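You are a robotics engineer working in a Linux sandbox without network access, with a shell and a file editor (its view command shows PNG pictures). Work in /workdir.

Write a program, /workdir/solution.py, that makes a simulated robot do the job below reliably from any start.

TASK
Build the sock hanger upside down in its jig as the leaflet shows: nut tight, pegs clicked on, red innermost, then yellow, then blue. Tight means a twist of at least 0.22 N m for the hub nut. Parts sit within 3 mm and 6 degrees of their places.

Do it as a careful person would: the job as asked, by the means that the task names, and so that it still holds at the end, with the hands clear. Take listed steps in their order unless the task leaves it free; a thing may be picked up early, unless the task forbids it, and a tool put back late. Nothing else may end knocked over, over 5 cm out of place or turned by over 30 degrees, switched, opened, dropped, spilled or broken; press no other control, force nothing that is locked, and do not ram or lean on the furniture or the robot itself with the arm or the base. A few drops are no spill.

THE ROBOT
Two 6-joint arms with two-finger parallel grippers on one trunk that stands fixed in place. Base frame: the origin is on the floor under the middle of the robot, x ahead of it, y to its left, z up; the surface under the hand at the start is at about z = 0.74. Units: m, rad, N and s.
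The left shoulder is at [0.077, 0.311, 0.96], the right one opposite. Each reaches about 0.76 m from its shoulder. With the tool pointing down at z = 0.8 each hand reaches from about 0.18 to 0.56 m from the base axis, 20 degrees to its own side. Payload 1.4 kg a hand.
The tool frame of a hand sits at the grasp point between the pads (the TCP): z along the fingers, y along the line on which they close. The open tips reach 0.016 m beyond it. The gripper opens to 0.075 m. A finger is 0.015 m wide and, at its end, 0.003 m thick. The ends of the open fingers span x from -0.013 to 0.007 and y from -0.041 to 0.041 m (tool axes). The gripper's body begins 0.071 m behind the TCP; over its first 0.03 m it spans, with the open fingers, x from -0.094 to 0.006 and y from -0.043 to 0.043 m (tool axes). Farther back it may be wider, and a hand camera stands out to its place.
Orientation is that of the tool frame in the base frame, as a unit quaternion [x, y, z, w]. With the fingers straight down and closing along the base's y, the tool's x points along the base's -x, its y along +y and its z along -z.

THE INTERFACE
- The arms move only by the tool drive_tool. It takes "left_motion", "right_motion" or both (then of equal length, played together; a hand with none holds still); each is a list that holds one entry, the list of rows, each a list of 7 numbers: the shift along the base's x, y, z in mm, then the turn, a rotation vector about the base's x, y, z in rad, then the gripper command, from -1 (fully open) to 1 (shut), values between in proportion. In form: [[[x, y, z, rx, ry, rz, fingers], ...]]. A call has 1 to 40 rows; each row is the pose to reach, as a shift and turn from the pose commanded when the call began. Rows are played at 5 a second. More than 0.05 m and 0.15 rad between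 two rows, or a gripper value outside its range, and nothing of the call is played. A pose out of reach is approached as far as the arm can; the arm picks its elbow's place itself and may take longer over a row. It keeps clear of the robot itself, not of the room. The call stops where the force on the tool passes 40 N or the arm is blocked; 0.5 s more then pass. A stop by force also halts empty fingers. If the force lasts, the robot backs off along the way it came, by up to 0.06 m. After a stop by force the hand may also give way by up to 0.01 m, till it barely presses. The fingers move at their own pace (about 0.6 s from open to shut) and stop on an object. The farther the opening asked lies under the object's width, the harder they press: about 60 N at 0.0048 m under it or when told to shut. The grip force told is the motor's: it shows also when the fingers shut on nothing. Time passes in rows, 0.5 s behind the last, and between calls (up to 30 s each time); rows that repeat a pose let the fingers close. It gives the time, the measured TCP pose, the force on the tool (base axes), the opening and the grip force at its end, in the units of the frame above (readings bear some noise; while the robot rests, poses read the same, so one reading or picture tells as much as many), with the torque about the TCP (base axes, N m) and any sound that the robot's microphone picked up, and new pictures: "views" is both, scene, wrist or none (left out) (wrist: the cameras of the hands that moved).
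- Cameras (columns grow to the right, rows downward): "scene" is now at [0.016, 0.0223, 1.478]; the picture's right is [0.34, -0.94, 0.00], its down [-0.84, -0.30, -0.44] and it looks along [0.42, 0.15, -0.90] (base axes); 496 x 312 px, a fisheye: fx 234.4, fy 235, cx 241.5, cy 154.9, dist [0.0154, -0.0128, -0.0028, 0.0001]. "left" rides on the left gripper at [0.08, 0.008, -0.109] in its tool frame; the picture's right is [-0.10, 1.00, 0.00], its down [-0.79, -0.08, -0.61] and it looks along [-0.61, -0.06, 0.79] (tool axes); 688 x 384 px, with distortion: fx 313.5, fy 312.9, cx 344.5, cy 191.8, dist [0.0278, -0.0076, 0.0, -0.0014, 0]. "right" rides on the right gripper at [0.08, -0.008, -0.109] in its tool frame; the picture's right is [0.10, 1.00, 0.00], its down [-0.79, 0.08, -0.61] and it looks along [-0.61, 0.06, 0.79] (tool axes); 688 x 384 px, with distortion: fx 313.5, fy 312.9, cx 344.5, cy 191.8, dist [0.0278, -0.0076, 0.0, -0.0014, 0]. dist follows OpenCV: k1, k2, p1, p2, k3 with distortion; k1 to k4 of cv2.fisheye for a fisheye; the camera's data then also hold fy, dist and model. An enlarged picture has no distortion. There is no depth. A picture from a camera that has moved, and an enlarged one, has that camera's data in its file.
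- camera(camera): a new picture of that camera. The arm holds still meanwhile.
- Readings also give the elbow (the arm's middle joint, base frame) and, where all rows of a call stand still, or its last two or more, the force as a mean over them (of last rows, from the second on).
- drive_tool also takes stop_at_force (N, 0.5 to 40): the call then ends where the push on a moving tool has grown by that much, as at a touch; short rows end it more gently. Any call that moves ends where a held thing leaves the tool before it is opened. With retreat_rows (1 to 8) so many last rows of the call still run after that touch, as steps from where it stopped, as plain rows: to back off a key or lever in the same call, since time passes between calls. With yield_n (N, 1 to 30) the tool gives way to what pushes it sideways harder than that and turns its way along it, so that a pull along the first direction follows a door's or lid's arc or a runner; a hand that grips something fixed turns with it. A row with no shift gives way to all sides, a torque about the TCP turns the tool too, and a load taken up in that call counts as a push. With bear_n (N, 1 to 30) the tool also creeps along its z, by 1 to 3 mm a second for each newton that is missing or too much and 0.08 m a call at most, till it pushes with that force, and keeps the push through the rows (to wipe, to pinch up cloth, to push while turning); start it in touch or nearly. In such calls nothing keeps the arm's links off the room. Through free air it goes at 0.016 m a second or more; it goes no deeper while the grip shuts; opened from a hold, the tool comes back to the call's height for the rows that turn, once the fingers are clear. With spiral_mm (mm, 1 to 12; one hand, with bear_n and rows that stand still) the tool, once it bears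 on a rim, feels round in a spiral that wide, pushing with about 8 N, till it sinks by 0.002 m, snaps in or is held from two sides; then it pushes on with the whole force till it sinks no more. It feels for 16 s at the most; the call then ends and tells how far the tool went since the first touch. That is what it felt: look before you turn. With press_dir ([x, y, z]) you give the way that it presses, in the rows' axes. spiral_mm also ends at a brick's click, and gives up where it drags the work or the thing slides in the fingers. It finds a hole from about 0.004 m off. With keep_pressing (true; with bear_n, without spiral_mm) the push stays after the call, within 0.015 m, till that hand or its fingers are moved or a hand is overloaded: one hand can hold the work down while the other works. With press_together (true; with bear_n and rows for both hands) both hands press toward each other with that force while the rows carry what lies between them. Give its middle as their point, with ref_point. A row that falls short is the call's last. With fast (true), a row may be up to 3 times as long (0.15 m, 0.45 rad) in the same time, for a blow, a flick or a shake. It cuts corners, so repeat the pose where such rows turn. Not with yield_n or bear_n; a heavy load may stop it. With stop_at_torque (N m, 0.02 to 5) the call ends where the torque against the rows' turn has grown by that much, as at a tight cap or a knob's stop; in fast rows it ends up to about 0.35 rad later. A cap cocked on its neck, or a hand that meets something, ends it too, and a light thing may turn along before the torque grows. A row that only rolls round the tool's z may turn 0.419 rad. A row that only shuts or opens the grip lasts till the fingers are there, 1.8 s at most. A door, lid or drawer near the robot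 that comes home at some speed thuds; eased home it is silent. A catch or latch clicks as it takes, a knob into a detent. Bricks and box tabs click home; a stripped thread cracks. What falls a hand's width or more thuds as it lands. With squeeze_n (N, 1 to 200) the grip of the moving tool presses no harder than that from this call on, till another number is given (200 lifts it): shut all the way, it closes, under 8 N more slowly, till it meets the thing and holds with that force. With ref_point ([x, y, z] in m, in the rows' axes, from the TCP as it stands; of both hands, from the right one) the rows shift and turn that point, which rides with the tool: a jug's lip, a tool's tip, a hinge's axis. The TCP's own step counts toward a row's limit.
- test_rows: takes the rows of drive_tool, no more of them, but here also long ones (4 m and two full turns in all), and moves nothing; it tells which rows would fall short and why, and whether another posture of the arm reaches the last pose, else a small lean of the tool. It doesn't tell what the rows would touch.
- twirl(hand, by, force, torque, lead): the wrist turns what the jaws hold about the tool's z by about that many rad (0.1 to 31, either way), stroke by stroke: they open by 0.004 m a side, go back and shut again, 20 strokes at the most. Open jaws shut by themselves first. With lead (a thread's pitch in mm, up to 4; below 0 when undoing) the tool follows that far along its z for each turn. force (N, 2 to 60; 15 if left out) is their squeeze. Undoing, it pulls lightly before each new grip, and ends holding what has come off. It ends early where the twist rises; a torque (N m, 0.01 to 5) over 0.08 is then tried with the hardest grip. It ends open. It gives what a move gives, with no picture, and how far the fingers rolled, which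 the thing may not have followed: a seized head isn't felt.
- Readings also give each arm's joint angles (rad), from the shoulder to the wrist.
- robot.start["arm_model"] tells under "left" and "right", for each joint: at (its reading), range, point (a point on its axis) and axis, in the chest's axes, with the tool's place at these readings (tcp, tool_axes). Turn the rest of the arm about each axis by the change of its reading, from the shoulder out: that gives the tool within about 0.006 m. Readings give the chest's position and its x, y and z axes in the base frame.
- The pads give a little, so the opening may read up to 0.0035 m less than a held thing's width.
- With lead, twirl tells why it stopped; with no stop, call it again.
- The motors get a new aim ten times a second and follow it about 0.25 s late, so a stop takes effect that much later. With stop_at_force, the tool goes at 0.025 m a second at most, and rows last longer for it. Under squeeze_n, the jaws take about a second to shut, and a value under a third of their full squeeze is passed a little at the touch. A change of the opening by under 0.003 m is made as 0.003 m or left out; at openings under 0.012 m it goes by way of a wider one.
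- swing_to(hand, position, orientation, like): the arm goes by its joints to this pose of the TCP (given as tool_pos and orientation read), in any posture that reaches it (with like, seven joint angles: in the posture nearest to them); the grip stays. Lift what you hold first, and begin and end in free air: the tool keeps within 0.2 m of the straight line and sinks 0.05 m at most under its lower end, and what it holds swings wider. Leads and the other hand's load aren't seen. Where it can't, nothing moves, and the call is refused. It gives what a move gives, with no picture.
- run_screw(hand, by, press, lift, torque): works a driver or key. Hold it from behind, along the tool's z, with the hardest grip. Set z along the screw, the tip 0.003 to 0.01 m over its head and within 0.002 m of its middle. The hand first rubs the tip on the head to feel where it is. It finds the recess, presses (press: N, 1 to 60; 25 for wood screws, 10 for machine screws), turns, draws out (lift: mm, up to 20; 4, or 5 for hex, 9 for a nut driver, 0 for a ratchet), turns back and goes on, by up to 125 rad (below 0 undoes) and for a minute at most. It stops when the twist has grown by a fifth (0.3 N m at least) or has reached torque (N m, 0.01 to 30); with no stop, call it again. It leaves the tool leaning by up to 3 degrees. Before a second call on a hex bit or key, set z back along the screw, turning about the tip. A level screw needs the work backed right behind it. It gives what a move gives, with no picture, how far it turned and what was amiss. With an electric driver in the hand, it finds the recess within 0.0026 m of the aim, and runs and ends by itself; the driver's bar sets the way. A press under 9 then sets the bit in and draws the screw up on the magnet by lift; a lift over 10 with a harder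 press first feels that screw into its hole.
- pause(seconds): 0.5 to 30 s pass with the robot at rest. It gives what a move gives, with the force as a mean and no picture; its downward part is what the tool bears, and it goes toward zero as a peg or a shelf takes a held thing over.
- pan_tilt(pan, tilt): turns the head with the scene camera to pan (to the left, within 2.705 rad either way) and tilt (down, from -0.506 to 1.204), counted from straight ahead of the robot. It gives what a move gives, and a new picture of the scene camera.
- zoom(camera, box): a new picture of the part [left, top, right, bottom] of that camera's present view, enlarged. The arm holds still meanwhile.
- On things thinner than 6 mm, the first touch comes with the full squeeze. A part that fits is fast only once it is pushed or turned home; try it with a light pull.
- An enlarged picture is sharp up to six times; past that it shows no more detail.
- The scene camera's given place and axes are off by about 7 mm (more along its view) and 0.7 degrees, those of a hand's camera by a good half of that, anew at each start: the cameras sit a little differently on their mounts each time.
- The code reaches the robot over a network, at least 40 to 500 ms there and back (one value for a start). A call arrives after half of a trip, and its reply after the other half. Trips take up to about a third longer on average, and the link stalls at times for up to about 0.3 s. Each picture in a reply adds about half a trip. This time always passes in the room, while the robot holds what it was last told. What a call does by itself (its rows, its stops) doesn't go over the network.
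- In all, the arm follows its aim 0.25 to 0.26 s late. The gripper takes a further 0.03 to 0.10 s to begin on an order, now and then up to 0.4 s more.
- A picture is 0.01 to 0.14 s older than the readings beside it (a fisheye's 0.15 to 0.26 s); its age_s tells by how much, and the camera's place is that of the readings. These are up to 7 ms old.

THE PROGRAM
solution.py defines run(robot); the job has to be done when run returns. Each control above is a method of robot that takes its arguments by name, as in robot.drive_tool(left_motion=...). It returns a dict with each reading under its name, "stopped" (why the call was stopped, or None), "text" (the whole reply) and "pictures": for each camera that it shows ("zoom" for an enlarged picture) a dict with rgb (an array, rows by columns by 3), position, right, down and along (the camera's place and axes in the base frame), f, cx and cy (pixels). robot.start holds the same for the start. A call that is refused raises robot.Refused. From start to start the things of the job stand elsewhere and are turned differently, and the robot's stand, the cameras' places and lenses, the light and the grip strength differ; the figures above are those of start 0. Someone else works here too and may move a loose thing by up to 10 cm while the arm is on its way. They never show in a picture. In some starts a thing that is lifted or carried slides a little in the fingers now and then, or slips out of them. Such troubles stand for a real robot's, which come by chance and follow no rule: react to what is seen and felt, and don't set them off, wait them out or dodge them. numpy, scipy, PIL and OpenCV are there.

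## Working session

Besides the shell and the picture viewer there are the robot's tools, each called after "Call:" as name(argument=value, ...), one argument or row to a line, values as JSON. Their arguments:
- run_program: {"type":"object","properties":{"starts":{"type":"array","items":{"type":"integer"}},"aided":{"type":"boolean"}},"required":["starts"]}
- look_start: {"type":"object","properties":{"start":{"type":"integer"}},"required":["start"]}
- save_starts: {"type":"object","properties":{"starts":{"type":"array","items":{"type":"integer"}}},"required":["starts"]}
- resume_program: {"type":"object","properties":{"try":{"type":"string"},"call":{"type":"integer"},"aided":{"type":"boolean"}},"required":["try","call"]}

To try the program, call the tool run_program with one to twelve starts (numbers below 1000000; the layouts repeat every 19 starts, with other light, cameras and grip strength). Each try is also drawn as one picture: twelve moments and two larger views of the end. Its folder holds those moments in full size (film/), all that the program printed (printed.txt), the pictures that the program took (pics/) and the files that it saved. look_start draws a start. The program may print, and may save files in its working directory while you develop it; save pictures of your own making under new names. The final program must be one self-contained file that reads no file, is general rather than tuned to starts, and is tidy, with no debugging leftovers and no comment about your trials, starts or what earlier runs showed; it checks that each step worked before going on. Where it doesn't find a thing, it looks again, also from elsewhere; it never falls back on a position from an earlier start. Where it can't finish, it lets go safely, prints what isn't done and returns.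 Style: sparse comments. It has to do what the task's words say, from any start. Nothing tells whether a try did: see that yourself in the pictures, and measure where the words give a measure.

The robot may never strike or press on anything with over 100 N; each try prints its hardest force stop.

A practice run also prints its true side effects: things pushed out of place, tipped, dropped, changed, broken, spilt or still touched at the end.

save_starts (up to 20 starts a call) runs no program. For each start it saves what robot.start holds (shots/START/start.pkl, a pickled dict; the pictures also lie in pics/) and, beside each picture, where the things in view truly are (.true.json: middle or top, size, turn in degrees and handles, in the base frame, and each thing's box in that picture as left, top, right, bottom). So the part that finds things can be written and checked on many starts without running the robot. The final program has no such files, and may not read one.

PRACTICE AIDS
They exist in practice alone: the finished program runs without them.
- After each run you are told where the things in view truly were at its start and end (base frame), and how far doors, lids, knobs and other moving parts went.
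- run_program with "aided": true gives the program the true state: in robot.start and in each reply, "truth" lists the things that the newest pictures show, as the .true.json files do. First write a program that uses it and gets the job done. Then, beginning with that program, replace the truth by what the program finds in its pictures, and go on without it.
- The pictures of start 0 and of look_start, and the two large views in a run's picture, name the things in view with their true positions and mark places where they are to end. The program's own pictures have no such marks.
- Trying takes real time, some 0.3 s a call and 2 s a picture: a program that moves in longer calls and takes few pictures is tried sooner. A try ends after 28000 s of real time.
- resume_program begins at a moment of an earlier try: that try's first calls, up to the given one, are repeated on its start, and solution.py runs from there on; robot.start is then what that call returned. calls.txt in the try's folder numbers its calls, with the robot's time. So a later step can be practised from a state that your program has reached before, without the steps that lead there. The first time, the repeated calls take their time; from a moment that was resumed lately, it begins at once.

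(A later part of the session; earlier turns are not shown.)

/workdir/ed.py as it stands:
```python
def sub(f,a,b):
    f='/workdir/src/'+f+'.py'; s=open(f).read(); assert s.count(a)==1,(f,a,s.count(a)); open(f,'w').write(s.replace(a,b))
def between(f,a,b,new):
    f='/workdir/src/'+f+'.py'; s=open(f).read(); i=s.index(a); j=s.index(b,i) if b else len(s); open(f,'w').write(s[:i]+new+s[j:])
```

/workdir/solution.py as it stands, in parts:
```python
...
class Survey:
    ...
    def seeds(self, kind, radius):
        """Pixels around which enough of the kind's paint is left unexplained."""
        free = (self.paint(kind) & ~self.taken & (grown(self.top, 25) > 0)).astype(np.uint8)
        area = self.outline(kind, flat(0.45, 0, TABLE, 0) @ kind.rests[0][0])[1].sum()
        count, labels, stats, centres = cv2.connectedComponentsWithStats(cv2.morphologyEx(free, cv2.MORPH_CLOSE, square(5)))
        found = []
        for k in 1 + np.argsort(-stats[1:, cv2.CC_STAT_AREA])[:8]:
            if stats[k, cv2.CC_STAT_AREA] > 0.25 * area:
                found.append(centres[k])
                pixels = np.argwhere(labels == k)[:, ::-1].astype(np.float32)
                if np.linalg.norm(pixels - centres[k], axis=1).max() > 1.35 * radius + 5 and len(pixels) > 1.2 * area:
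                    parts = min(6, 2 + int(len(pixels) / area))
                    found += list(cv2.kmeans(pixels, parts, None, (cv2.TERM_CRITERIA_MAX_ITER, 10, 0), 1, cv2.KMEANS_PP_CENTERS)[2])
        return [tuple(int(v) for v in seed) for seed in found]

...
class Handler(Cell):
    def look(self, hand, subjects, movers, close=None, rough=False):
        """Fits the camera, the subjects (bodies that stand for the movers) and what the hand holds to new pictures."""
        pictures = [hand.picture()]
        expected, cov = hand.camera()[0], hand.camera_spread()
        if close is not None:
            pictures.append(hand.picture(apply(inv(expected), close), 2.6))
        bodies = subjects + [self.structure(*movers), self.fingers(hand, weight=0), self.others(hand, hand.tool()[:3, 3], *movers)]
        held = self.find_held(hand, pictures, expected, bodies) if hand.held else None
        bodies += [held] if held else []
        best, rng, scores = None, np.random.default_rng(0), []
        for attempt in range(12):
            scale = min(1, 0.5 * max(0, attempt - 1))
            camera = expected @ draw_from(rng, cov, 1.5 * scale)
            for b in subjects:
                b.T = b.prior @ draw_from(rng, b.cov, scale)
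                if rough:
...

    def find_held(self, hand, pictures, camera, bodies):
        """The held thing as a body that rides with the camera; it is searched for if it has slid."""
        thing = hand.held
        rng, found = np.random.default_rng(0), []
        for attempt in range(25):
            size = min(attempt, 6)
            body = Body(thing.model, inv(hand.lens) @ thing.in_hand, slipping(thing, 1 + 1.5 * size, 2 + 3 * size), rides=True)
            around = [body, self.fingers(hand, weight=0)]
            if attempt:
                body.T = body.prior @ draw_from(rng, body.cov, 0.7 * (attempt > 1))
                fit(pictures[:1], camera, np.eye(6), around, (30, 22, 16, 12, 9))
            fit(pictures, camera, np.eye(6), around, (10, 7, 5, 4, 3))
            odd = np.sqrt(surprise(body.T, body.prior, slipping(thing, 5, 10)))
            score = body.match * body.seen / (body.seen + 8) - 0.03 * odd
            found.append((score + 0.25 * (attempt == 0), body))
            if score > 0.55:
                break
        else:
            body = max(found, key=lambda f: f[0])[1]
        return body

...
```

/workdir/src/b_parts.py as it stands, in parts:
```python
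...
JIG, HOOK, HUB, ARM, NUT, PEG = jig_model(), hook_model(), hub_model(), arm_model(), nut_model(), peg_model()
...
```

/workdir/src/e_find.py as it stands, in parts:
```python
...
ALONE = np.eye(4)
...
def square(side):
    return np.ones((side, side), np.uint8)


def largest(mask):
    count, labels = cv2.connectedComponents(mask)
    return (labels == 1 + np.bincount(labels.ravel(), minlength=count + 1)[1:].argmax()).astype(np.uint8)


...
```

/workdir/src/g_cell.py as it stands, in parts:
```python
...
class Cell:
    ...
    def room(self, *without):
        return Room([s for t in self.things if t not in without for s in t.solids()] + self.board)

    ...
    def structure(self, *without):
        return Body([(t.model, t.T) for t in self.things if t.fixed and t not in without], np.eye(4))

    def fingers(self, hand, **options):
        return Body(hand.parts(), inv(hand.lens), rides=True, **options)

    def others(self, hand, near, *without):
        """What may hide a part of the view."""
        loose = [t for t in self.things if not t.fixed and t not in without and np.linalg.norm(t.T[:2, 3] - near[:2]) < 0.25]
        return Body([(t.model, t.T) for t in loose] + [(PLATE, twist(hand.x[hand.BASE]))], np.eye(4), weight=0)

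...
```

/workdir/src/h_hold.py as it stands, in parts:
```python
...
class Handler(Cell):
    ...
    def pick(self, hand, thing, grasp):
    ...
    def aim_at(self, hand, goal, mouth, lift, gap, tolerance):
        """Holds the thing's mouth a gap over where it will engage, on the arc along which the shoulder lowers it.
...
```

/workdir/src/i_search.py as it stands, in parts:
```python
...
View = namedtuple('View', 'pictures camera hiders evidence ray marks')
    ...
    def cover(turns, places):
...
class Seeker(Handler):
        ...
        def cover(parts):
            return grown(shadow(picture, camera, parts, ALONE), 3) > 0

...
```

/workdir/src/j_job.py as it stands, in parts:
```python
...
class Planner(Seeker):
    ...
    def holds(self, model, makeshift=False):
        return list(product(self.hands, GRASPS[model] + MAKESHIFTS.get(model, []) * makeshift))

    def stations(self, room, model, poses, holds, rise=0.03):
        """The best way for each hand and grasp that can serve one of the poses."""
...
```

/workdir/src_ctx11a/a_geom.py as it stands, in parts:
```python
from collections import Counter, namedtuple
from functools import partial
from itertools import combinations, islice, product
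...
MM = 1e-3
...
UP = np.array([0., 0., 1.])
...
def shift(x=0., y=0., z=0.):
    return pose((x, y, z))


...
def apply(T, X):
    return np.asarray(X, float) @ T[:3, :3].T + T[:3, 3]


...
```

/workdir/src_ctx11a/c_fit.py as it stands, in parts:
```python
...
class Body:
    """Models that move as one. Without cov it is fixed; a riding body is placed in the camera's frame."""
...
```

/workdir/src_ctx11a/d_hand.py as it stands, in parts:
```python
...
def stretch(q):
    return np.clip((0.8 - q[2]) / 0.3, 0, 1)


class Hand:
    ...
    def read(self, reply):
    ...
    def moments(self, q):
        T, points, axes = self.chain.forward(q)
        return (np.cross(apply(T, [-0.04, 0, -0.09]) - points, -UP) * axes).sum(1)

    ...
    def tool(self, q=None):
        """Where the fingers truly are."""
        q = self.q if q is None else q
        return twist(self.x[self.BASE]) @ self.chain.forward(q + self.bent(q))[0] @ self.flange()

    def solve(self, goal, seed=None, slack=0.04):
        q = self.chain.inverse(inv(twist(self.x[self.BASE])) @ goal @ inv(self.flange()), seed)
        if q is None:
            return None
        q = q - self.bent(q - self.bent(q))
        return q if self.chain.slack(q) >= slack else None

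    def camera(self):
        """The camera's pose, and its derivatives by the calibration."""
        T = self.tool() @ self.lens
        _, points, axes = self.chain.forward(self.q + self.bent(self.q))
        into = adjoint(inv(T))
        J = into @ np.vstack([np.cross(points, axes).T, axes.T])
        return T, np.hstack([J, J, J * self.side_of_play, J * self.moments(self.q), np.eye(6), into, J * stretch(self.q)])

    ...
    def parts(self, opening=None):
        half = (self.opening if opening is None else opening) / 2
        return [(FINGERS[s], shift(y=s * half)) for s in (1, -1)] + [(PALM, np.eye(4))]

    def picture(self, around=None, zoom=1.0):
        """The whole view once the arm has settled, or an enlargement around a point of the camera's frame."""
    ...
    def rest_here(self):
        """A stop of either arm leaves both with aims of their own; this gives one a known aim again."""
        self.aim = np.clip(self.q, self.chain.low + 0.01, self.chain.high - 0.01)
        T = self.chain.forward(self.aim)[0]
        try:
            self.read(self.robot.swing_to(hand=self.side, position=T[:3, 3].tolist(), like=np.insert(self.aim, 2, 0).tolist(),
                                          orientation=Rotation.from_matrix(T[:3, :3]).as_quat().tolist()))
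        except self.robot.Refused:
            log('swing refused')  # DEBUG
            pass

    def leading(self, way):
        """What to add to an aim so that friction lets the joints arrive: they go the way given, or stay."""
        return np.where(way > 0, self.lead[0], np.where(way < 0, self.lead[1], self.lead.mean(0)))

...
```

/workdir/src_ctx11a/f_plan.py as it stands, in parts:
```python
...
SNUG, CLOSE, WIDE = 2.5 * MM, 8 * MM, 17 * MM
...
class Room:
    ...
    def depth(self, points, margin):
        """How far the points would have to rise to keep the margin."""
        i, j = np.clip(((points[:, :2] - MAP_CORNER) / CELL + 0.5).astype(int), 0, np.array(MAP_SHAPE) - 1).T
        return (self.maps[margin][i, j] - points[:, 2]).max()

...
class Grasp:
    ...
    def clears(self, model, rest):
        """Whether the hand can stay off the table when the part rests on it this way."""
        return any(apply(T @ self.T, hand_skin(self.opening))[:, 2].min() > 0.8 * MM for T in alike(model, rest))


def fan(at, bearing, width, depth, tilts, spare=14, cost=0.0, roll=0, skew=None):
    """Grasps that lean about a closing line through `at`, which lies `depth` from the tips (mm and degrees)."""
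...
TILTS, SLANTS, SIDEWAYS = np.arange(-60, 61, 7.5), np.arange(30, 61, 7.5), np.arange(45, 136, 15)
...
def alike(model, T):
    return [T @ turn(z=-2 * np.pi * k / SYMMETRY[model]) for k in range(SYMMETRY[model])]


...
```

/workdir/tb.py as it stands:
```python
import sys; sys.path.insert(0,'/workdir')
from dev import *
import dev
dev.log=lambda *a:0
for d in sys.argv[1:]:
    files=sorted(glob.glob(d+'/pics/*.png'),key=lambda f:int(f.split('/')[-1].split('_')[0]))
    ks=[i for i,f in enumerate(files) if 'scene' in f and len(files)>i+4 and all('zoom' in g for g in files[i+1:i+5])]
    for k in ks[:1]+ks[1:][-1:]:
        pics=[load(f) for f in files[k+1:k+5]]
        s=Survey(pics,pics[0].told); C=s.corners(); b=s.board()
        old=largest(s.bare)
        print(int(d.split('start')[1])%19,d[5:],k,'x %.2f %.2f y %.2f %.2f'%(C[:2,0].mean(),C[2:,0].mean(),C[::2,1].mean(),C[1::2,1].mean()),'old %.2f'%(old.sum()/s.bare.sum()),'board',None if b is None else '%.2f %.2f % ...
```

```bash
cd /workdir && grep -n 'ends' src/a_geom.py; cat > /tmp/e.py <<'E'
from ed import *
sub('a_geom','from collections import Counter, namedtuple\n','''"""Builds the sock hanger upside down in its jig: hook, hub, four arms, nut, then red, yellow and blue pegs.

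The head's camera finds the parts. Each hand then measures itself, its load and the seat by fitting models to the
edges in its own camera's pictures.
"""
from collections import Counter, namedtuple
from contextlib import suppress
''')
between('d_hand','''        try:
            self.read(self.robot.swing_to''','''    def leading(''','''        with suppress(self.robot.Refused):
            self.read(self.robot.swing_to(hand=self.side, position=T[:3, 3].tolist(), like=np.insert(self.aim, 2, 0).tolist(),
                                          orientation=Rotation.from_matrix(T[:3, :3]).as_quat().tolist()))

''')
sub('e_find','count, labels, stats, centres = cv2.connectedComponentsWithStats(cv2.morph','_, labels, stats, centres = cv2.connectedComponentsWithStats(cv2.morph')
sub('h_hold','self.find_held(hand, pictures, expected, bodies)','self.find_held(hand, pictures, expected)')
sub('h_hold','def find_held(self, hand, pictures, camera, bodies)','def find_held(self, hand, pictures, camera)')
E
python3 - < /tmp/e.py; python3 build.py final; awk 'length>138{print FILENAME": "FNR": "$0}' solution.py; sed -n '/def rest_here/,/def leading/p' src/d_hand.py
```

```text
142:        self.ends = a[e], b[e], t
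solution.py: 614:         return x[self.OFFSET] + x[self.LOCAL] + x[self.PLAY] * self.side_of_play + x[self.SAG] * self.moments(q) + x[self.FAR] * stretch(q)
solution.py: 1286:           for g in fan((0, -s, 57), 0, 14, 4, s * SIDEWAYS, 16, 2, skew=skew) + fan((0, 0, 57), 90, 12, 4, s * SIDEWAYS, 16, 2, skew=skew)]
solution.py: 1808:     turns = Rotation.concatenate([Rotation.from_quat(rng.normal(size=(7000, 4))), Rotation.from_rotvec(np.outer(range(7000), UP)) * rests])
solution.py: 1881:         crossing = spot + np.linalg.solve(sum(across) + 0.001 * np.eye(3), sum(A @ (v.camera[:3, 3] - spot) for A, v in zip(across, views)))
solution.py: 2039:                 then = [pick.cost + h[1].cost + onward[h] for h, pick in self.stations(room, model, alike(model, spot @ settled), holds).items()]
solution.py: 2179:                 return self.aim_at(hand, shift(*np.array(hop) * MM) @ place(), seat.mouth, seat.lift, (3 + ease) * MM, ease * seat.tolerance)
    def rest_here(self):
        """A stop of either arm leaves both with aims of their own; this gives one a known aim again."""
        self.aim = np.clip(self.q, self.chain.low + 0.01, self.chain.high - 0.01)
        T = self.chain.forward(self.aim)[0]
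        with suppress(self.robot.Refused):
            self.read(self.robot.swing_to(hand=self.side, position=T[:3, 3].tolist(), like=np.insert(self.aim, 2, 0).tolist(),
                                          orientation=Rotation.from_matrix(T[:3, :3]).as_quat().tolist()))

    def leading(self, way):
```

```bash
cd /workdir && grep -n "\.ends\b" src/*.py *.py t/*.py | grep -v "^solution.py" | head -20; wc -l src/*.py; awk 'length>130 {print FILENAME": "FNR": "length}' src/*.py
```

```text
src/a_geom.py:148:        self.ends = a[e], b[e], t
dev.py:62:                J=np.zeros((len(i),N)); a,b,t=[x[i] for x in M.ends]
   269 src/a_geom.py
    76 src/b_parts.py
   141 src/c_fit.py
   350 src/d_hand.py
   288 src/e_find.py
   226 src/f_plan.py
   200 src/g_cell.py
   258 src/h_hold.py
   147 src/i_search.py
   584 src/j_job.py
    88 src/z_debug.py
  2627 total
src/d_hand.py: 131: 139
src/e_find.py: 58: 135
src/e_find.py: 161: 133
src/e_find.py: 186: 132
src/e_find.py: 237: 135
src/e_find.py: 279: 140
src/f_plan.py: 76: 137
src/f_plan.py: 160: 137
src/f_plan.py: 172: 139
src/h_hold.py: 32: 131
src/h_hold.py: 55: 148
src/h_hold.py: 61: 139
src/i_search.py: 26: 139
src/i_search.py: 46: 168
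src/i_search.py: 52: 133
src/i_search.py: 62: 131
src/i_search.py: 93: 133
src/i_search.py: 101: 140
src/j_job.py: 53: 134
src/j_job.py: 112: 131
src/j_job.py: 115: 145
src/j_job.py: 124: 205
src/j_job.py: 257: 141
src/j_job.py: 351: 224
src/j_job.py: 408: 163
src/j_job.py: 492: 152
src/z_debug.py: 14: 162
src/z_debug.py: 36: 179
src/z_debug.py: 45: 434
src/z_debug.py: 50: 143
src/z_debug.py: 52: 163
src/z_debug.py: 58: 134
src/z_debug.py: 66: 153
src/z_debug.py: 75: 150
src/z_debug.py: 79: 143
src/z_debug.py: 82: 158
```

```bash
cd /workdir && cat build.py && sed -n 125,150p src/a_geom.py
```

```text
import glob,sys,re
src=''.join(open(f).read() for f in sorted(glob.glob('src/[a-y]_*.py')))
if 'final' in sys.argv:
    src=''.join(l for l in src.splitlines(True) if '# DEBUG' not in l)
else:
    src+='\n'+open('src/z_debug.py').read()
    for a in sys.argv[1:]: src+='\n'+open(a).read()
open('solution.py','w').write(src)
        for points in solids:
            p, e = hull_edges(points)
            planes.append(p)
            edges += [(a + base, b + base, m, n, m @ n < 0.85) for a, b, m, n in e]
            base += len(points)
        for points, normal in rims:
            k = len(points)
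            edges += [(base + i, base + (i + 1) % k, normal, normal, True) for i in range(k)]
            base += k
        self.solids = [s * MM for s in solids]
        self.corners = np.vstack(list(solids) + [r[0] for r in rims]) * MM
        self.planes = np.vstack(planes) * [1, 1, 1, MM]
        self.first = np.cumsum([0] + [len(p) for p in planes[:-1]])
        a, b, m, n, sharp = (np.array(c) for c in zip(*edges))
        span = self.corners[b] - self.corners[a]
        length = np.linalg.norm(span, axis=1)
        count = np.maximum(1, np.round(length / (step * MM)).astype(int))
        e = np.repeat(np.arange(len(a)), count)
        t = (np.concatenate([np.arange(c) for c in count]) + 0.5) / count[e]
        X = self.corners[a[e]] + t[:, None] * span[e]
        is_rim = np.all(m[e] == n[e], axis=1)
        keep = is_rim | self.creased(X, unit(span[e]), m[e], sharp[e])
        e, t = e[keep], t[keep]
        self.ends = a[e], b[e], t
        self.X, self.tangent = X[keep], unit(span[e])
        self.m, self.n, self.sharp = m[e], n[e], sharp[e]
```

```bash
cd /workdir && sed -i '/self.ends = a\[e\], b\[e\], t/d' src/a_geom.py && awk 'length>130 && FILENAME!="src/z_debug.py" {print FILENAME":"FNR": "$0}' src/*.py
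```

```text
src/d_hand.py:131:         return x[self.OFFSET] + x[self.LOCAL] + x[self.PLAY] * self.side_of_play + x[self.SAG] * self.moments(q) + x[self.FAR] * stretch(q)
src/e_find.py:58:         inside = np.minimum(uv, [p.w - 1, p.h - 1] - uv).min(2) * (X[:, 2] > 0.6 * np.linalg.norm(X, axis=1) - 0.2).reshape(rows.shape)
src/e_find.py:161:         sheet = largest(cv2.morphologyEx((self.masks['pale'] & ~self.taken).astype(np.uint8), cv2.MORPH_CLOSE, square(7)) & self.top)
src/e_find.py:186:                     found += list(cv2.kmeans(pixels, parts, None, (cv2.TERM_CRITERIA_MAX_ITER, 10, 0), 1, cv2.KMEANS_PP_CENTERS)[2])
src/e_find.py:237:         there = score > 0.55 and np.linalg.norm(apply(T, kind.model.corners) - apply(seen, kind.model.corners), axis=1).mean() < 8 * MM
src/e_find.py:279:                 log(f'  found {kind.name} {T[:2, 3] / MM} yaw {yaw_of(T) / DEG:.0f} lean {lean_of(T) / DEG:.0f} score {score:.2f}')  # DEBUG
src/f_plan.py:76:         return next((X for X in eye + np.outer(np.arange(0.1, 1.4, 0.004), ray) if self.depth(X[None], SNUG) > -8 * MM), eye + 1.4 * ray)
src/f_plan.py:160:     + [g for s in (1, -1) for g in fan((0, -2 * s, 54), 0, 14, 3, s * SLANTS, cost=2) + fan((s, 0, 54), 90, 12, 3, s * SLANTS, cost=2)]})
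src/f_plan.py:172:           for g in fan((0, -s, 57), 0, 14, 4, s * SIDEWAYS, 16, 2, skew=skew) + fan((0, 0, 57), 90, 12, 4, s * SIDEWAYS, 16, 2, skew=skew)]
src/h_hold.py:32:         bodies = subjects + [self.structure(*movers), self.fingers(hand, weight=0), self.others(hand, hand.tool()[:3, 3], *movers)]
src/h_hold.py:55:         log('  look', mmdeg(untwist(inv(expected) @ camera)), ' '.join(f'{b.match:.2f}/{b.seen:.0f}' for b in bodies if b.weight), attempt,  # DEBUG
src/h_hold.py:61:             log('    held', mmdeg(untwist(inv(hand.held.in_hand) @ hand.lens @ held.T)), 'sd', mmdeg(np.sqrt(np.diag(held.post))))  # DEBUG
src/i_search.py:26:     turns = Rotation.concatenate([Rotation.from_quat(rng.normal(size=(7000, 4))), Rotation.from_rotvec(np.outer(range(7000), UP)) * rests])
src/i_search.py:46:     log(f'  LOCATED {kind.name} {score:.2f}', apply(T, model.centre) / MM, 'up', T[2, :3], 'rest', lying is not None, np.sort([f[0] for f in found])[::-1][:8])  # DEBUG
src/i_search.py:52:         """Where a picture shows paint of the kind that no known thing explains: a map (-1 to 1), and each patch's ray and pixels."""
src/i_search.py:62:         near = near.reshape(picture.h, -1) & ~cover(hiders + [(t.model, t.T) for t in self.things if t.kind.paints == kind.paints])
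src/i_search.py:93:                 yield View(pictures, camera, Body(own + [(t.model, t.T) for t in self.things], ALONE, weight=0), evidence, *found[0])
src/i_search.py:101:         crossing = spot + np.linalg.solve(sum(across) + 0.001 * np.eye(3), sum(A @ (v.camera[:3, 3] - spot) for A, v in zip(across, views)))
src/j_job.py:53:         ways = self.stations(self.room(thing, *without), thing.model, alike(thing.model, thing.T), self.holds(thing.model, makeshift))
src/j_job.py:112:                 {h: 25 for h in self.holds(model, True) if any(h[1].seated.clears(model, T) for T, end in rests if end is upright)}
src/j_job.py:115:                 then = [pick.cost + h[1].cost + onward[h] for h, pick in self.stations(room, model, alike(model, spot @ settled), holds).items()]
src/j_job.py:124:         log('DETOUR', thing.name, hold[0].side, round(cost, 1), T[:3, 3] / MM, 'lean', lean_of(T) / DEG, len(options), 'at', hold[1].T[:3, 3] / MM, 'way', hold[1].T[:3, 2], round(hold[1].cost, 1))  # DEBUG
src/j_job.py:257:                 return self.aim_at(hand, shift(*np.array(hop) * MM) @ place(), seat.mouth, seat.lift, (3 + ease) * MM, ease * seat.tolerance)
src/j_job.py:351:         log('MOUNT', name, hand.side, 'from', thing.T[:2, 3] / MM, 'to', place()[:2, 3] / MM, 'costs %.1f %.1f' % (pick.cost, put.cost), 'at', hold[1].T[:3, 3] / MM, 'tilt', round(np.arccos(-hold[1].T[2, 2]) / DEG))  # DEBUG
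src/j_job.py:408:         log('  stroke', round((yaw - now) / DEG), 'opening', hand.opening, mmdeg(untwist(inv(flat(*nut.T[:3, 3], now)) @ hand.tool() @ inv(nut.grasp.T))))  # DEBUG
src/j_job.py:492:             log('  ARM', *[round(max([0] + [f[0] for f in found if bedded(f[1], bed) == b]), 2) for b in (1, 0)], mmdeg(untwist(inv(bed) @ T)))  # DEBUG
```

```bash
cd /workdir && cp -r src src_ctx12a && sed -n 128,133p src/d_hand.py; echo ---; sed -n 55,60p src/e_find.py; echo ---; sed -n 159,163p src/e_find.py; echo ---; sed -n 182,188p src/e_find.py; echo ---; sed -n 234,240p src/e_find.py; echo ---; sed -n 74,77p src/f_plan.py; echo ---; sed -n 154,174p src/f_plan.py; echo ---; sed -n 30,34p src/h_hold.py; echo ---; sed -n 22,28p src/i_search.py; sed -n 50,64p src/i_search.py; sed -n 90,103p src/i_search.py; echo ---; sed -n 51,55p src/j_job.py; sed -n 108,118p src/j_job.py; sed -n 253,259p src/j_job.py
```

```text
    def bent(self, q):
        x = self.x
        return x[self.OFFSET] + x[self.LOCAL] + x[self.PLAY] * self.side_of_play + x[self.SAG] * self.moments(q) + x[self.FAR] * stretch(q)

    def flange(self):
---
    rgb, depth = np.zeros((*rows.shape, 3), np.uint8), np.zeros(rows.shape)
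    for p in pictures:
        uv = p.project(X).reshape(*rows.shape, 2)
        inside = np.minimum(uv, [p.w - 1, p.h - 1] - uv).min(2) * (X[:, 2] > 0.6 * np.linalg.norm(X, axis=1) - 0.2).reshape(rows.shape)
        better = inside > depth
        rgb[better], depth[better] = p.sample(p.rgb, uv)[better], inside[better]
---
    def board(self):
        """The two ends of the leaflet's foot, or None."""
        sheet = largest(cv2.morphologyEx((self.masks['pale'] & ~self.taken).astype(np.uint8), cv2.MORPH_CLOSE, square(7)) & self.top)
        if sheet.sum() < 4000:
            return None
---
                found.append(centres[k])
                pixels = np.argwhere(labels == k)[:, ::-1].astype(np.float32)
                if np.linalg.norm(pixels - centres[k], axis=1).max() > 1.35 * radius + 5 and len(pixels) > 1.2 * area:
                    parts = min(6, 2 + int(len(pixels) / area))
                    found += list(cv2.kmeans(pixels, parts, None, (cv2.TERM_CRITERIA_MAX_ITER, 10, 0), 1, cv2.KMEANS_PP_CENTERS)[2])
        return [tuple(int(v) for v in seed) for seed in found]

---
    def confirms(self, kind, T):
        score, seen = self.rate(kind, T)
        log(f'  confirm {kind.name} {score:.2f}', mmdeg(untwist(inv(T) @ seen)))  # DEBUG
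        there = score > 0.55 and np.linalg.norm(apply(T, kind.model.corners) - apply(seen, kind.model.corners), axis=1).mean() < 8 * MM
        if there:
            self.explain(kind.parts, seen)
        return there
---
    def meet(self, eye, ray):
        """Where a ray comes down on the table, or on what stands there."""
        return next((X for X in eye + np.outer(np.arange(0.1, 1.4, 0.004), ray) if self.depth(X[None], SNUG) > -8 * MM), eye + 1.4 * ray)

---
    HOOK: [g for a, side in product(np.arange(-60, 61, 15), (0, 180))
           for g in fan((0, 0, 21), a + side, 8, 6, np.arange(-90, 91, 7.5), spare=16, cost=(a * DEG) ** 2)],
    HUB: [g for a in (0, -15, 15) for g in fan((0, 0, 10), 45 + a, 64, 4.5, TILTS, cost=abs(a) / 25)],
    NUT: fan((0, 0, 13.5), 0, 32, 6, TILTS, spare=18),
    ARM: [g for (x, cost), side in product(ARM_SPOTS, (90, -90)) for g in fan((x, 0, 8), side, 14, 3, TILTS, cost=cost)],
    PEG: fan((0, 0, 55), 0, 14, 8, TILTS) + fan((0, 0, 56), 90, 12, 8, TILTS, cost=0.3)
    + [g for s in (1, -1) for g in fan((0, -2 * s, 54), 0, 14, 3, s * SLANTS, cost=2) + fan((s, 0, 54), 90, 12, 3, s * SLANTS, cost=2)]})
# These only serve to lay a part down elsewhere.
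MAKESHIFTS = fitting({
    ARM: [g for x, side, roll in product((-72, -60, -45, 0, 45, 60, 72), (90, -90), (-20, -10, 0, 10, 20)) for tilt in TILTS
          for g in fan((x, 0, 9), side, 14, 2.5, [tilt], 14, 0.5 + abs(x) / 50 + (tilt / 50) ** 2, skew=(roll, 0))]
    + [g for x, side, roll, skew in product((-42, 2, 47), (90, -90), (-90, 90), (0, -15, 15))
       for g in fan((x, -3.5 * np.sign(roll), 6), side, 12, 3, TILTS[2:-2:2], cost=abs(x) / 50, roll=roll, skew=(skew, 0))]
    + [g for x, a, tilt in product(STUDS, range(0, 360, 20), (-45, -37, -30, -15, 0, 15, 30, 37, 45))
       for g in fan((x, 0, 16 + abs(tilt) / 15), a, 6, 2, [tilt], 14, 2.5 + abs(x) / 50)]
    + [g for x, a, z in product(STUDS, (0, 180), (19, 22.5))
       for g in fan((x, 0, z), a, 6, 2.5, (-90, -75, -60, 60, 75, 90), 14, abs(x) / 50 + (z - 19) / 4)],
    PEG: [g for s, skew in product((1, -1), product((0, -22, 22), repeat=2))
          for g in fan((0, -s, 57), 0, 14, 4, s * SIDEWAYS, 16, 2, skew=skew) + fan((0, 0, 57), 90, 12, 4, s * SIDEWAYS, 16, 2, skew=skew)]
    + [g for a in range(0, 360, 20) for g in fan((0, 0, 6), a, 14, 3.5, SIDEWAYS, 12, 3, skew=(0, 0))]})
SYMMETRY = {HOOK: 1, HUB: 4, NUT: 24, ARM: 1, PEG: 2}
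---
        if close is not None:
            pictures.append(hand.picture(apply(inv(expected), close), 2.6))
        bodies = subjects + [self.structure(*movers), self.fingers(hand, weight=0), self.others(hand, hand.tool()[:3, 3], *movers)]
        held = self.find_held(hand, pictures, expected) if hand.held else None
        bodies += [held] if held else []
---
            score += (picture.sample(view.evidence, uv).mean(1) + 2 * np.mean(explained, axis=0) - 2) / len(views)
        return score

    rests = Rotation.from_matrix(rng.choice([T[:3, :3] for T, _ in kind.rests], 7000))
    turns = Rotation.concatenate([Rotation.from_quat(rng.normal(size=(7000, 4))), Rotation.from_rotvec(np.outer(range(7000), UP)) * rests])
    places = spot + rng.normal(0, 0.15 * model.radius, (14000, 3))
    places[:, 2] = np.maximum(places[:, 2], TABLE - (turns.as_matrix()[:, 2] @ points.T).min(1))
class Seeker(Handler):
    def patches(self, kind, picture, camera, hiders, spot, reach):
        """Where a picture shows paint of the kind that no known thing explains: a map (-1 to 1), and each patch's ray and pixels."""
        def cover(parts):
            return grown(shadow(picture, camera, parts, ALONE), 3) > 0

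        rays = picture.rays(np.indices((picture.w, picture.h)).T) @ camera[:3, :3].T
        far = (spot[2] - camera[2, 3]) / np.minimum(rays[:, 2], -0.01)
        ground = camera[:3, 3] + rays * far[:, None]
        near = (np.linalg.norm(ground - spot, axis=1) < reach) & (outside(self.table, ground) < -8 * MM)
        for solid in self.board:
            near &= ~Model([solid / MM], step=100).hides(camera[:3, 3], ground, 6 * MM)
        near = near.reshape(picture.h, -1) & ~cover(hiders + [(t.model, t.T) for t in self.things if t.kind.paints == kind.paints])
        known = cover([(t.model, t.T) for t in self.things])
        if (near & ~known).sum() < 500:
            evidence, found = self.patches(kind, pictures[0], camera, own, spot, 2 * far - 0.3)
            log('  sighting', kind.name, spot / MM, len(found))  # DEBUG
            if found:
                yield View(pictures, camera, Body(own + [(t.model, t.T) for t in self.things], ALONE, weight=0), evidence, *found[0])

    def examine(self, kind, spot):
        """Measures a thing near the spot and, if it rests on something, adds it to those known."""
        views = list(islice(self.sightings(kind, spot, 0.22, 4), 2))
        if len(views) < 2:
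            return False
        across = [np.eye(3) - np.outer(v.ray, v.ray) for v in views]
        crossing = spot + np.linalg.solve(sum(across) + 0.001 * np.eye(3), sum(A @ (v.camera[:3, 3] - spot) for A, v in zip(across, views)))
        keep_views(kind, views, crossing)  # DEBUG
        T = locate(kind, views, crossing)
---

    def picks(self, thing, makeshift=False, without=()):
        ways = self.stations(self.room(thing, *without), thing.model, alike(thing.model, thing.T), self.holds(thing.model, makeshift))
        return {hold: way._replace(cost=way.cost + hold[1].cost + 0.5 * self.tried[hold] ** 2) for hold, way in ways.items()}

        direct = {h: min(put[h].cost for put in puts if h in put) for h in self.holds(model) if any(h in put for put in puts)}
        upright, options = rests[0][1], []
        for rest, settled in rests:
            onward = direct if settled is upright or model is HOOK else \
                {h: 25 for h in self.holds(model, True) if any(h[1].seated.clears(model, T) for T, end in rests if end is upright)}
            holds, good = [h for h in onward if h[1].clears(model, settled)], 0
            for cost, spot, hold, way in islice(self.layovers(model, room, picks, rest, shun), 150 if holds else 12):
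                then = [pick.cost + h[1].cost + onward[h] for h, pick in self.stations(room, model, alike(model, spot @ settled), holds).items()]
                cost += 2 * (rest is not settled) + (min(then) + 3 / len(then) if then else 50 * (not shun))
                options.append((cost, hold, alike(model, spot @ rest)[way.which], way.away, spot @ settled))
                good += bool(then)
        for attempt, hop in enumerate(HOPS):
            def aim(ease):
                if not station(hand, room, place(), Grasp(inv(thing.in_hand), thing.grasp.width / MM, 6), model, seat.rise, 0):
                    raise Trouble(f'the {thing.name} has slid too far in the fingers')
                return self.aim_at(hand, shift(*np.array(hop) * MM) @ place(), seat.mouth, seat.lift, (3 + ease) * MM, ease * seat.tolerance)

            self.line_up()
```

```bash
cd /workdir && cat > /tmp/e.py <<'EOF'
from ed import *
sub('d_hand',"""        return x[self.OFFSET] + x[self.LOCAL] + x[self.PLAY] * self.side_of_play + x[self.SAG] * self.moments(q) + x[self.FAR] * stretch(q)
""","""        give = x[self.PLAY] * self.side_of_play + x[self.SAG] * self.moments(q) + x[self.FAR] * stretch(q)
        return x[self.OFFSET] + x[self.LOCAL] + give
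""")
sub('e_find',"""        inside = np.minimum(uv, [p.w - 1, p.h - 1] - uv).min(2) * (X[:, 2] > 0.6 * np.linalg.norm(X, axis=1) - 0.2).reshape(rows.shape)
""","""        ahead = (X[:, 2] > 0.6 * np.linalg.norm(X, axis=1) - 0.2).reshape(rows.shape)
        inside = np.minimum(uv, [p.w - 1, p.h - 1] - uv).min(2) * ahead
""")
sub('e_find',"""        sheet = largest(cv2.morphologyEx((self.masks['pale'] & ~self.taken).astype(np.uint8), cv2.MORPH_CLOSE, square(7)) & self.top)
""","""        pale = (self.masks['pale'] & ~self.taken).astype(np.uint8)
        sheet = largest(cv2.morphologyEx(pale, cv2.MORPH_CLOSE, square(7)) & self.top)
""")
sub('e_find',"""                    parts = min(6, 2 + int(len(pixels) / area))
                    found += list(cv2.kmeans(pixels, parts, None, (cv2.TERM_CRITERIA_MAX_ITER, 10, 0), 1, cv2.KMEANS_PP_CENTERS)[2])
""","""                    parts, rounds = min(6, 2 + int(len(pixels) / area)), (cv2.TERM_CRITERIA_MAX_ITER, 10, 0)
                    found += list(cv2.kmeans(pixels, parts, None, rounds, 1, cv2.KMEANS_PP_CENTERS)[2])
""")
sub('e_find',"""        there = score > 0.55 and np.linalg.norm(apply(T, kind.model.corners) - apply(seen, kind.model.corners), axis=1).mean() < 8 * MM
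""","""        moved = np.linalg.norm(apply(T, kind.model.corners) - apply(seen, kind.model.corners), axis=1).mean()
        there = score > 0.55 and moved < 8 * MM
""")
sub('f_plan',"""        return next((X for X in eye + np.outer(np.arange(0.1, 1.4, 0.004), ray) if self.depth(X[None], SNUG) > -8 * MM), eye + 1.4 * ray)
""","""        way = eye + np.outer(np.arange(0.1, 1.4, 0.004), ray)
        return next((X for X in way if self.depth(X[None], SNUG) > -8 * MM), eye + 1.4 * ray)
""")
sub('f_plan',"""    + [g for s in (1, -1) for g in fan((0, -2 * s, 54), 0, 14, 3, s * SLANTS, cost=2) + fan((s, 0, 54), 90, 12, 3, s * SLANTS, cost=2)]})
""","""    + [g for s in (1, -1)
       for g in fan((0, -2 * s, 54), 0, 14, 3, s * SLANTS, cost=2) + fan((s, 0, 54), 90, 12, 3, s * SLANTS, cost=2)]})
""")
sub('f_plan',"""          for g in fan((0, -s, 57), 0, 14, 4, s * SIDEWAYS, 16, 2, skew=skew) + fan((0, 0, 57), 90, 12, 4, s * SIDEWAYS, 16, 2, skew=skew)]
""","""          for g in fan((0, -s, 57), 0, 14, 4, s * SIDEWAYS, 16, 2, skew=skew)
          + fan((0, 0, 57), 90, 12, 4, s * SIDEWAYS, 16, 2, skew=skew)]
""")
sub('h_hold',"""        bodies = subjects + [self.structure(*movers), self.fingers(hand, weight=0), self.others(hand, hand.tool()[:3, 3], *movers)]
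""","""        rest = self.others(hand, hand.tool()[:3, 3], *movers)
        bodies = subjects + [self.structure(*movers), self.fingers(hand, weight=0), rest]
""")
sub('i_search',"""    turns = Rotation.concatenate([Rotation.from_quat(rng.normal(size=(7000, 4))), Rotation.from_rotvec(np.outer(range(7000), UP)) * rests])
""","""    yaws = Rotation.from_rotvec(np.outer(range(7000), UP))
    turns = Rotation.concatenate([Rotation.from_quat(rng.normal(size=(7000, 4))), yaws * rests])
""")
sub('i_search',"""Where a picture shows paint of the kind that no known thing explains: a map (-1 to 1), and each patch's ray and pixels.""",
"""Paint of the kind that no known thing explains: a map (-1 to 1), and each patch's ray and pixels.""")
sub('i_search',"""        near = near.reshape(picture.h, -1) & ~cover(hiders + [(t.model, t.T) for t in self.things if t.kind.paints == kind.paints])
""","""        fellows = [(t.model, t.T) for t in self.things if t.kind.paints == kind.paints]
        near = near.reshape(picture.h, -1) & ~cover(hiders + fellows)
""")
sub('i_search',"""                yield View(pictures, camera, Body(own + [(t.model, t.T) for t in self.things], ALONE, weight=0), evidence, *found[0])
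""","""                hiders = Body(own + [(t.model, t.T) for t in self.things], ALONE, weight=0)
                yield View(pictures, camera, hiders, evidence, *found[0])
""")
sub('i_search',"""        crossing = spot + np.linalg.solve(sum(across) + 0.001 * np.eye(3), sum(A @ (v.camera[:3, 3] - spot) for A, v in zip(across, views)))
""","""        pull = sum(A @ (v.camera[:3, 3] - spot) for A, v in zip(across, views))
        crossing = spot + np.linalg.solve(sum(across) + 0.001 * np.eye(3), pull)
""")
sub('j_job',"""        ways = self.stations(self.room(thing, *without), thing.model, alike(thing.model, thing.T), self.holds(thing.model, makeshift))
""","""        model = thing.model
        ways = self.stations(self.room(thing, *without), model, alike(model, thing.T), self.holds(model, makeshift))
""")
sub('j_job',"""        upright, options = rests[0][1], []
        for rest, settled in rests:
            onward = direct if settled is upright or model is HOOK else \\
                {h: 25 for h in self.holds(model, True) if any(h[1].seated.clears(model, T) for T, end in rests if end is upright)}
""","""        upright, options = rests[0][1], []
        righting = [T for T, end in rests if end is upright]
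        for rest, settled in rests:
            onward = direct if settled is upright or model is HOOK else \\
                {h: 25 for h in self.holds(model, True) if any(h[1].seated.clears(model, T) for T in righting)}
""")
sub('j_job',"""                then = [pick.cost + h[1].cost + onward[h] for h, pick in self.stations(room, model, alike(model, spot @ settled), holds).items()]
""","""                again = self.stations(room, model, alike(model, spot @ settled), holds)
                then = [pick.cost + h[1].cost + onward[h] for h, pick in again.items()]
""")
sub('j_job',"""                return self.aim_at(hand, shift(*np.array(hop) * MM) @ place(), seat.mouth, seat.lift, (3 + ease) * MM, ease * seat.tolerance)
""","""                goal = shift(*np.array(hop) * MM) @ place()
                return self.aim_at(hand, goal, seat.mouth, seat.lift, (3 + ease) * MM, ease * seat.tolerance)
""")
EOF
python3 - < /tmp/e.py; grep -n "\brest\b" src/h_hold.py | head; grep -n "\bgoal\b" src/j_job.py | head -20; grep -n "\bagain\b\|\brighting\b" src/*.py | head; grep -n "\bahead\b" src/*.py | head;  grep -n "\bmoved\b" src/e_find.py; grep -n "\bpale\b" src/e_find.py; grep -n "\bhiders\b" src/i_search.py; grep -n "\bgive\b\|\bpull\b\|\byaws\b\|\brounds\b\|\bfellows\b" src/*.py | cut -c1-140
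```

```text
32:        rest = self.others(hand, hand.tool()[:3, 3], *movers)
33:        bodies = subjects + [self.structure(*movers), self.fingers(hand, weight=0), rest]
232:        rest, push = hand.leading(np.zeros(6)), hand.leading(np.eye(6)[1])
233:        first = hand.q + rest + 0.8 * (push - rest)
260:                goal = shift(*np.array(hop) * MM) @ place()
261:                return self.aim_at(hand, goal, seat.mouth, seat.lift, (3 + ease) * MM, ease * seat.tolerance)
289:    def slide_on(self, hand, goal):
292:        sunk = seat.lift - self.press(hand, goal, seat.mouth, seat.lift - 6 * MM, 2)
295:        return sunk > 3.5 * MM and self.press(hand, goal, seat.mouth, 0, 3) < 4.5 * MM
297:    def click_on(self, hand, goal, heard):
300:            left = self.press(hand, goal, np.zeros(3), (3 if force < 10 else -2) * MM, force) / MM
301:            aside = np.linalg.norm(self.offset(hand, goal)[:2]) / MM
309:    def sits(self, thing, goal):
310:        off = np.abs(untwist(inv(goal) @ thing.T)) / np.repeat([MM, DEG], 3)
313:    def check(self, hand, thing, goal):
315:        centre, bodies, stands = apply(goal, thing.model.centre), [], [None]
319:            body = Body(thing.model, goal, spread(1, 1, 2, 2, 2, 3))
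321:            off, thing.T = untwist(inv(goal) @ body.T), body.T
323:            if body.match > 0.45 and self.sits(thing, goal):
325:                thing.T, thing.fixed = goal @ twist(sure @ np.linalg.solve(sure + body.post, off) * [1, 1, 0, 0, 0, 1]), True
329:                stands += self.viewpoints(hand, goal[:3, 3] + 0.01 * UP, 0.22, 2)
src/d_hand.py:23:    """Trying again would not help."""
src/d_hand.py:226:        """A stop of either arm leaves both with aims of their own; this gives one a known aim again."""
src/j_job.py:111:        righting = [T for T, end in rests if end is upright]
src/j_job.py:114:                {h: 25 for h in self.holds(model, True) if any(h[1].seated.clears(model, T) for T in righting)}
src/j_job.py:117:                again = self.stations(room, model, alike(model, spot @ settled), holds)
src/j_job.py:118:                then = [pick.cost + h[1].cost + onward[h] for h, pick in again.items()]
src/e_find.py:58:        ahead = (X[:, 2] > 0.6 * np.linalg.norm(X, axis=1) - 0.2).reshape(rows.shape)
src/e_find.py:59:        inside = np.minimum(uv, [p.w - 1, p.h - 1] - uv).min(2) * ahead
239:        moved = np.linalg.norm(apply(T, kind.model.corners) - apply(seen, kind.model.corners), axis=1).mean()
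240:        there = score > 0.55 and moved < 8 * MM
79:    masks['pale'] = neutral & (grey > 0.35)
81:    masks['table'] &= ~masks['pale'] & (np.abs(hue).max(2) < 0.1) & (grey > -0.55)
162:        pale = (self.masks['pale'] & ~self.taken).astype(np.uint8)
163:        sheet = largest(cv2.morphologyEx(pale, cv2.MORPH_CLOSE, square(7)) & self.top)
5:View = namedtuple('View', 'pictures camera hiders evidence ray marks')
40:            fit(view.pictures, view.camera, spread(0.3, 0.3, 0.3, 0.05, 0.05, 0.05), [body, view.hiders], reaches)
52:    def patches(self, kind, picture, camera, hiders, spot, reach):
64:        near = near.reshape(picture.h, -1) & ~cover(hiders + fellows)
95:                hiders = Body(own + [(t.model, t.T) for t in self.things], ALONE, weight=0)
96:                yield View(pictures, camera, hiders, evidence, *found[0])
src/d_hand.py:131:        give = x[self.PLAY] * self.side_of_play + x[self.SAG] * self.moments(q) + x[self.FAR] * stretch(q)
src/d_hand.py:132:        return x[self.OFFSET] + x[self.LOCAL] + give
src/e_find.py:187:                    parts, rounds = min(6, 2 + int(len(pixels) / area)), (cv2.TERM_CRITERIA_MAX_ITER, 10, 0)
src/e_find.py:188:                    found += list(cv2.kmeans(pixels, parts, None, rounds, 1, cv2.KMEANS_PP_CENTERS)[2])
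src/i_search.py:26:    yaws = Rotation.from_rotvec(np.outer(range(7000), UP))
src/i_search.py:27:    turns = Rotation.concatenate([Rotation.from_quat(rng.normal(size=(7000, 4))), yaws * rests])
src/i_search.py:63:        fellows = [(t.model, t.T) for t in self.things if t.kind.paints == kind.paints]
src/i_search.py:64:        near = near.reshape(picture.h, -1) & ~cover(hiders + fellows)
src/i_search.py:104:        pull = sum(A @ (v.camera[:3, 3] - spot) for A, v in zip(across, views))
src/i_search.py:105:        crossing = spot + np.linalg.solve(sum(across) + 0.001 * np.eye(3), pull)
src/j_job.py:214:        """For each place of such a part: the part under it, and functions that give its equivalent poses."""
src/j_job.py:215:        yaws = yaw_of(self.jig.T) + np.arange(4) * np.pi / 2
src/j_job.py:217:            return [(None, [partial(flat, *self.jig.T[:2, 3], HOOK_LEVEL, yaw) for yaw in yaws[::2]])]
src/j_job.py:219:            return [(hook, [partial(self.on_stem, HUB_LEVEL, yaw) for yaw in yaws]) for hook in self.named('hook', True)]
src/j_job.py:418:        """Turns on in small steps with the hardest grip, till the wrist's give shows the twist."""
src/j_job.py:526:        """The arms hold each other back by way of the hub, so this may take some rounds."""
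```

```bash
cd /workdir && python3 build.py && python3 -c "import ast;ast.parse(open('solution.py').read());print('ok')" && python3 -c "import solution" && timeout 500 python3 tb.py runs/043_start97 2>&1 | tail -8
```

```text
ok
2 043_start97 7 x 0.18 0.92 y -0.72 0.58 old 0.54 board 0.57 0.07 0.57 -0.35
2 043_start97 152 x 0.18 0.92 y -0.72 0.58 old 0.55 board 0.30 0.06 0.30 -0.21
```

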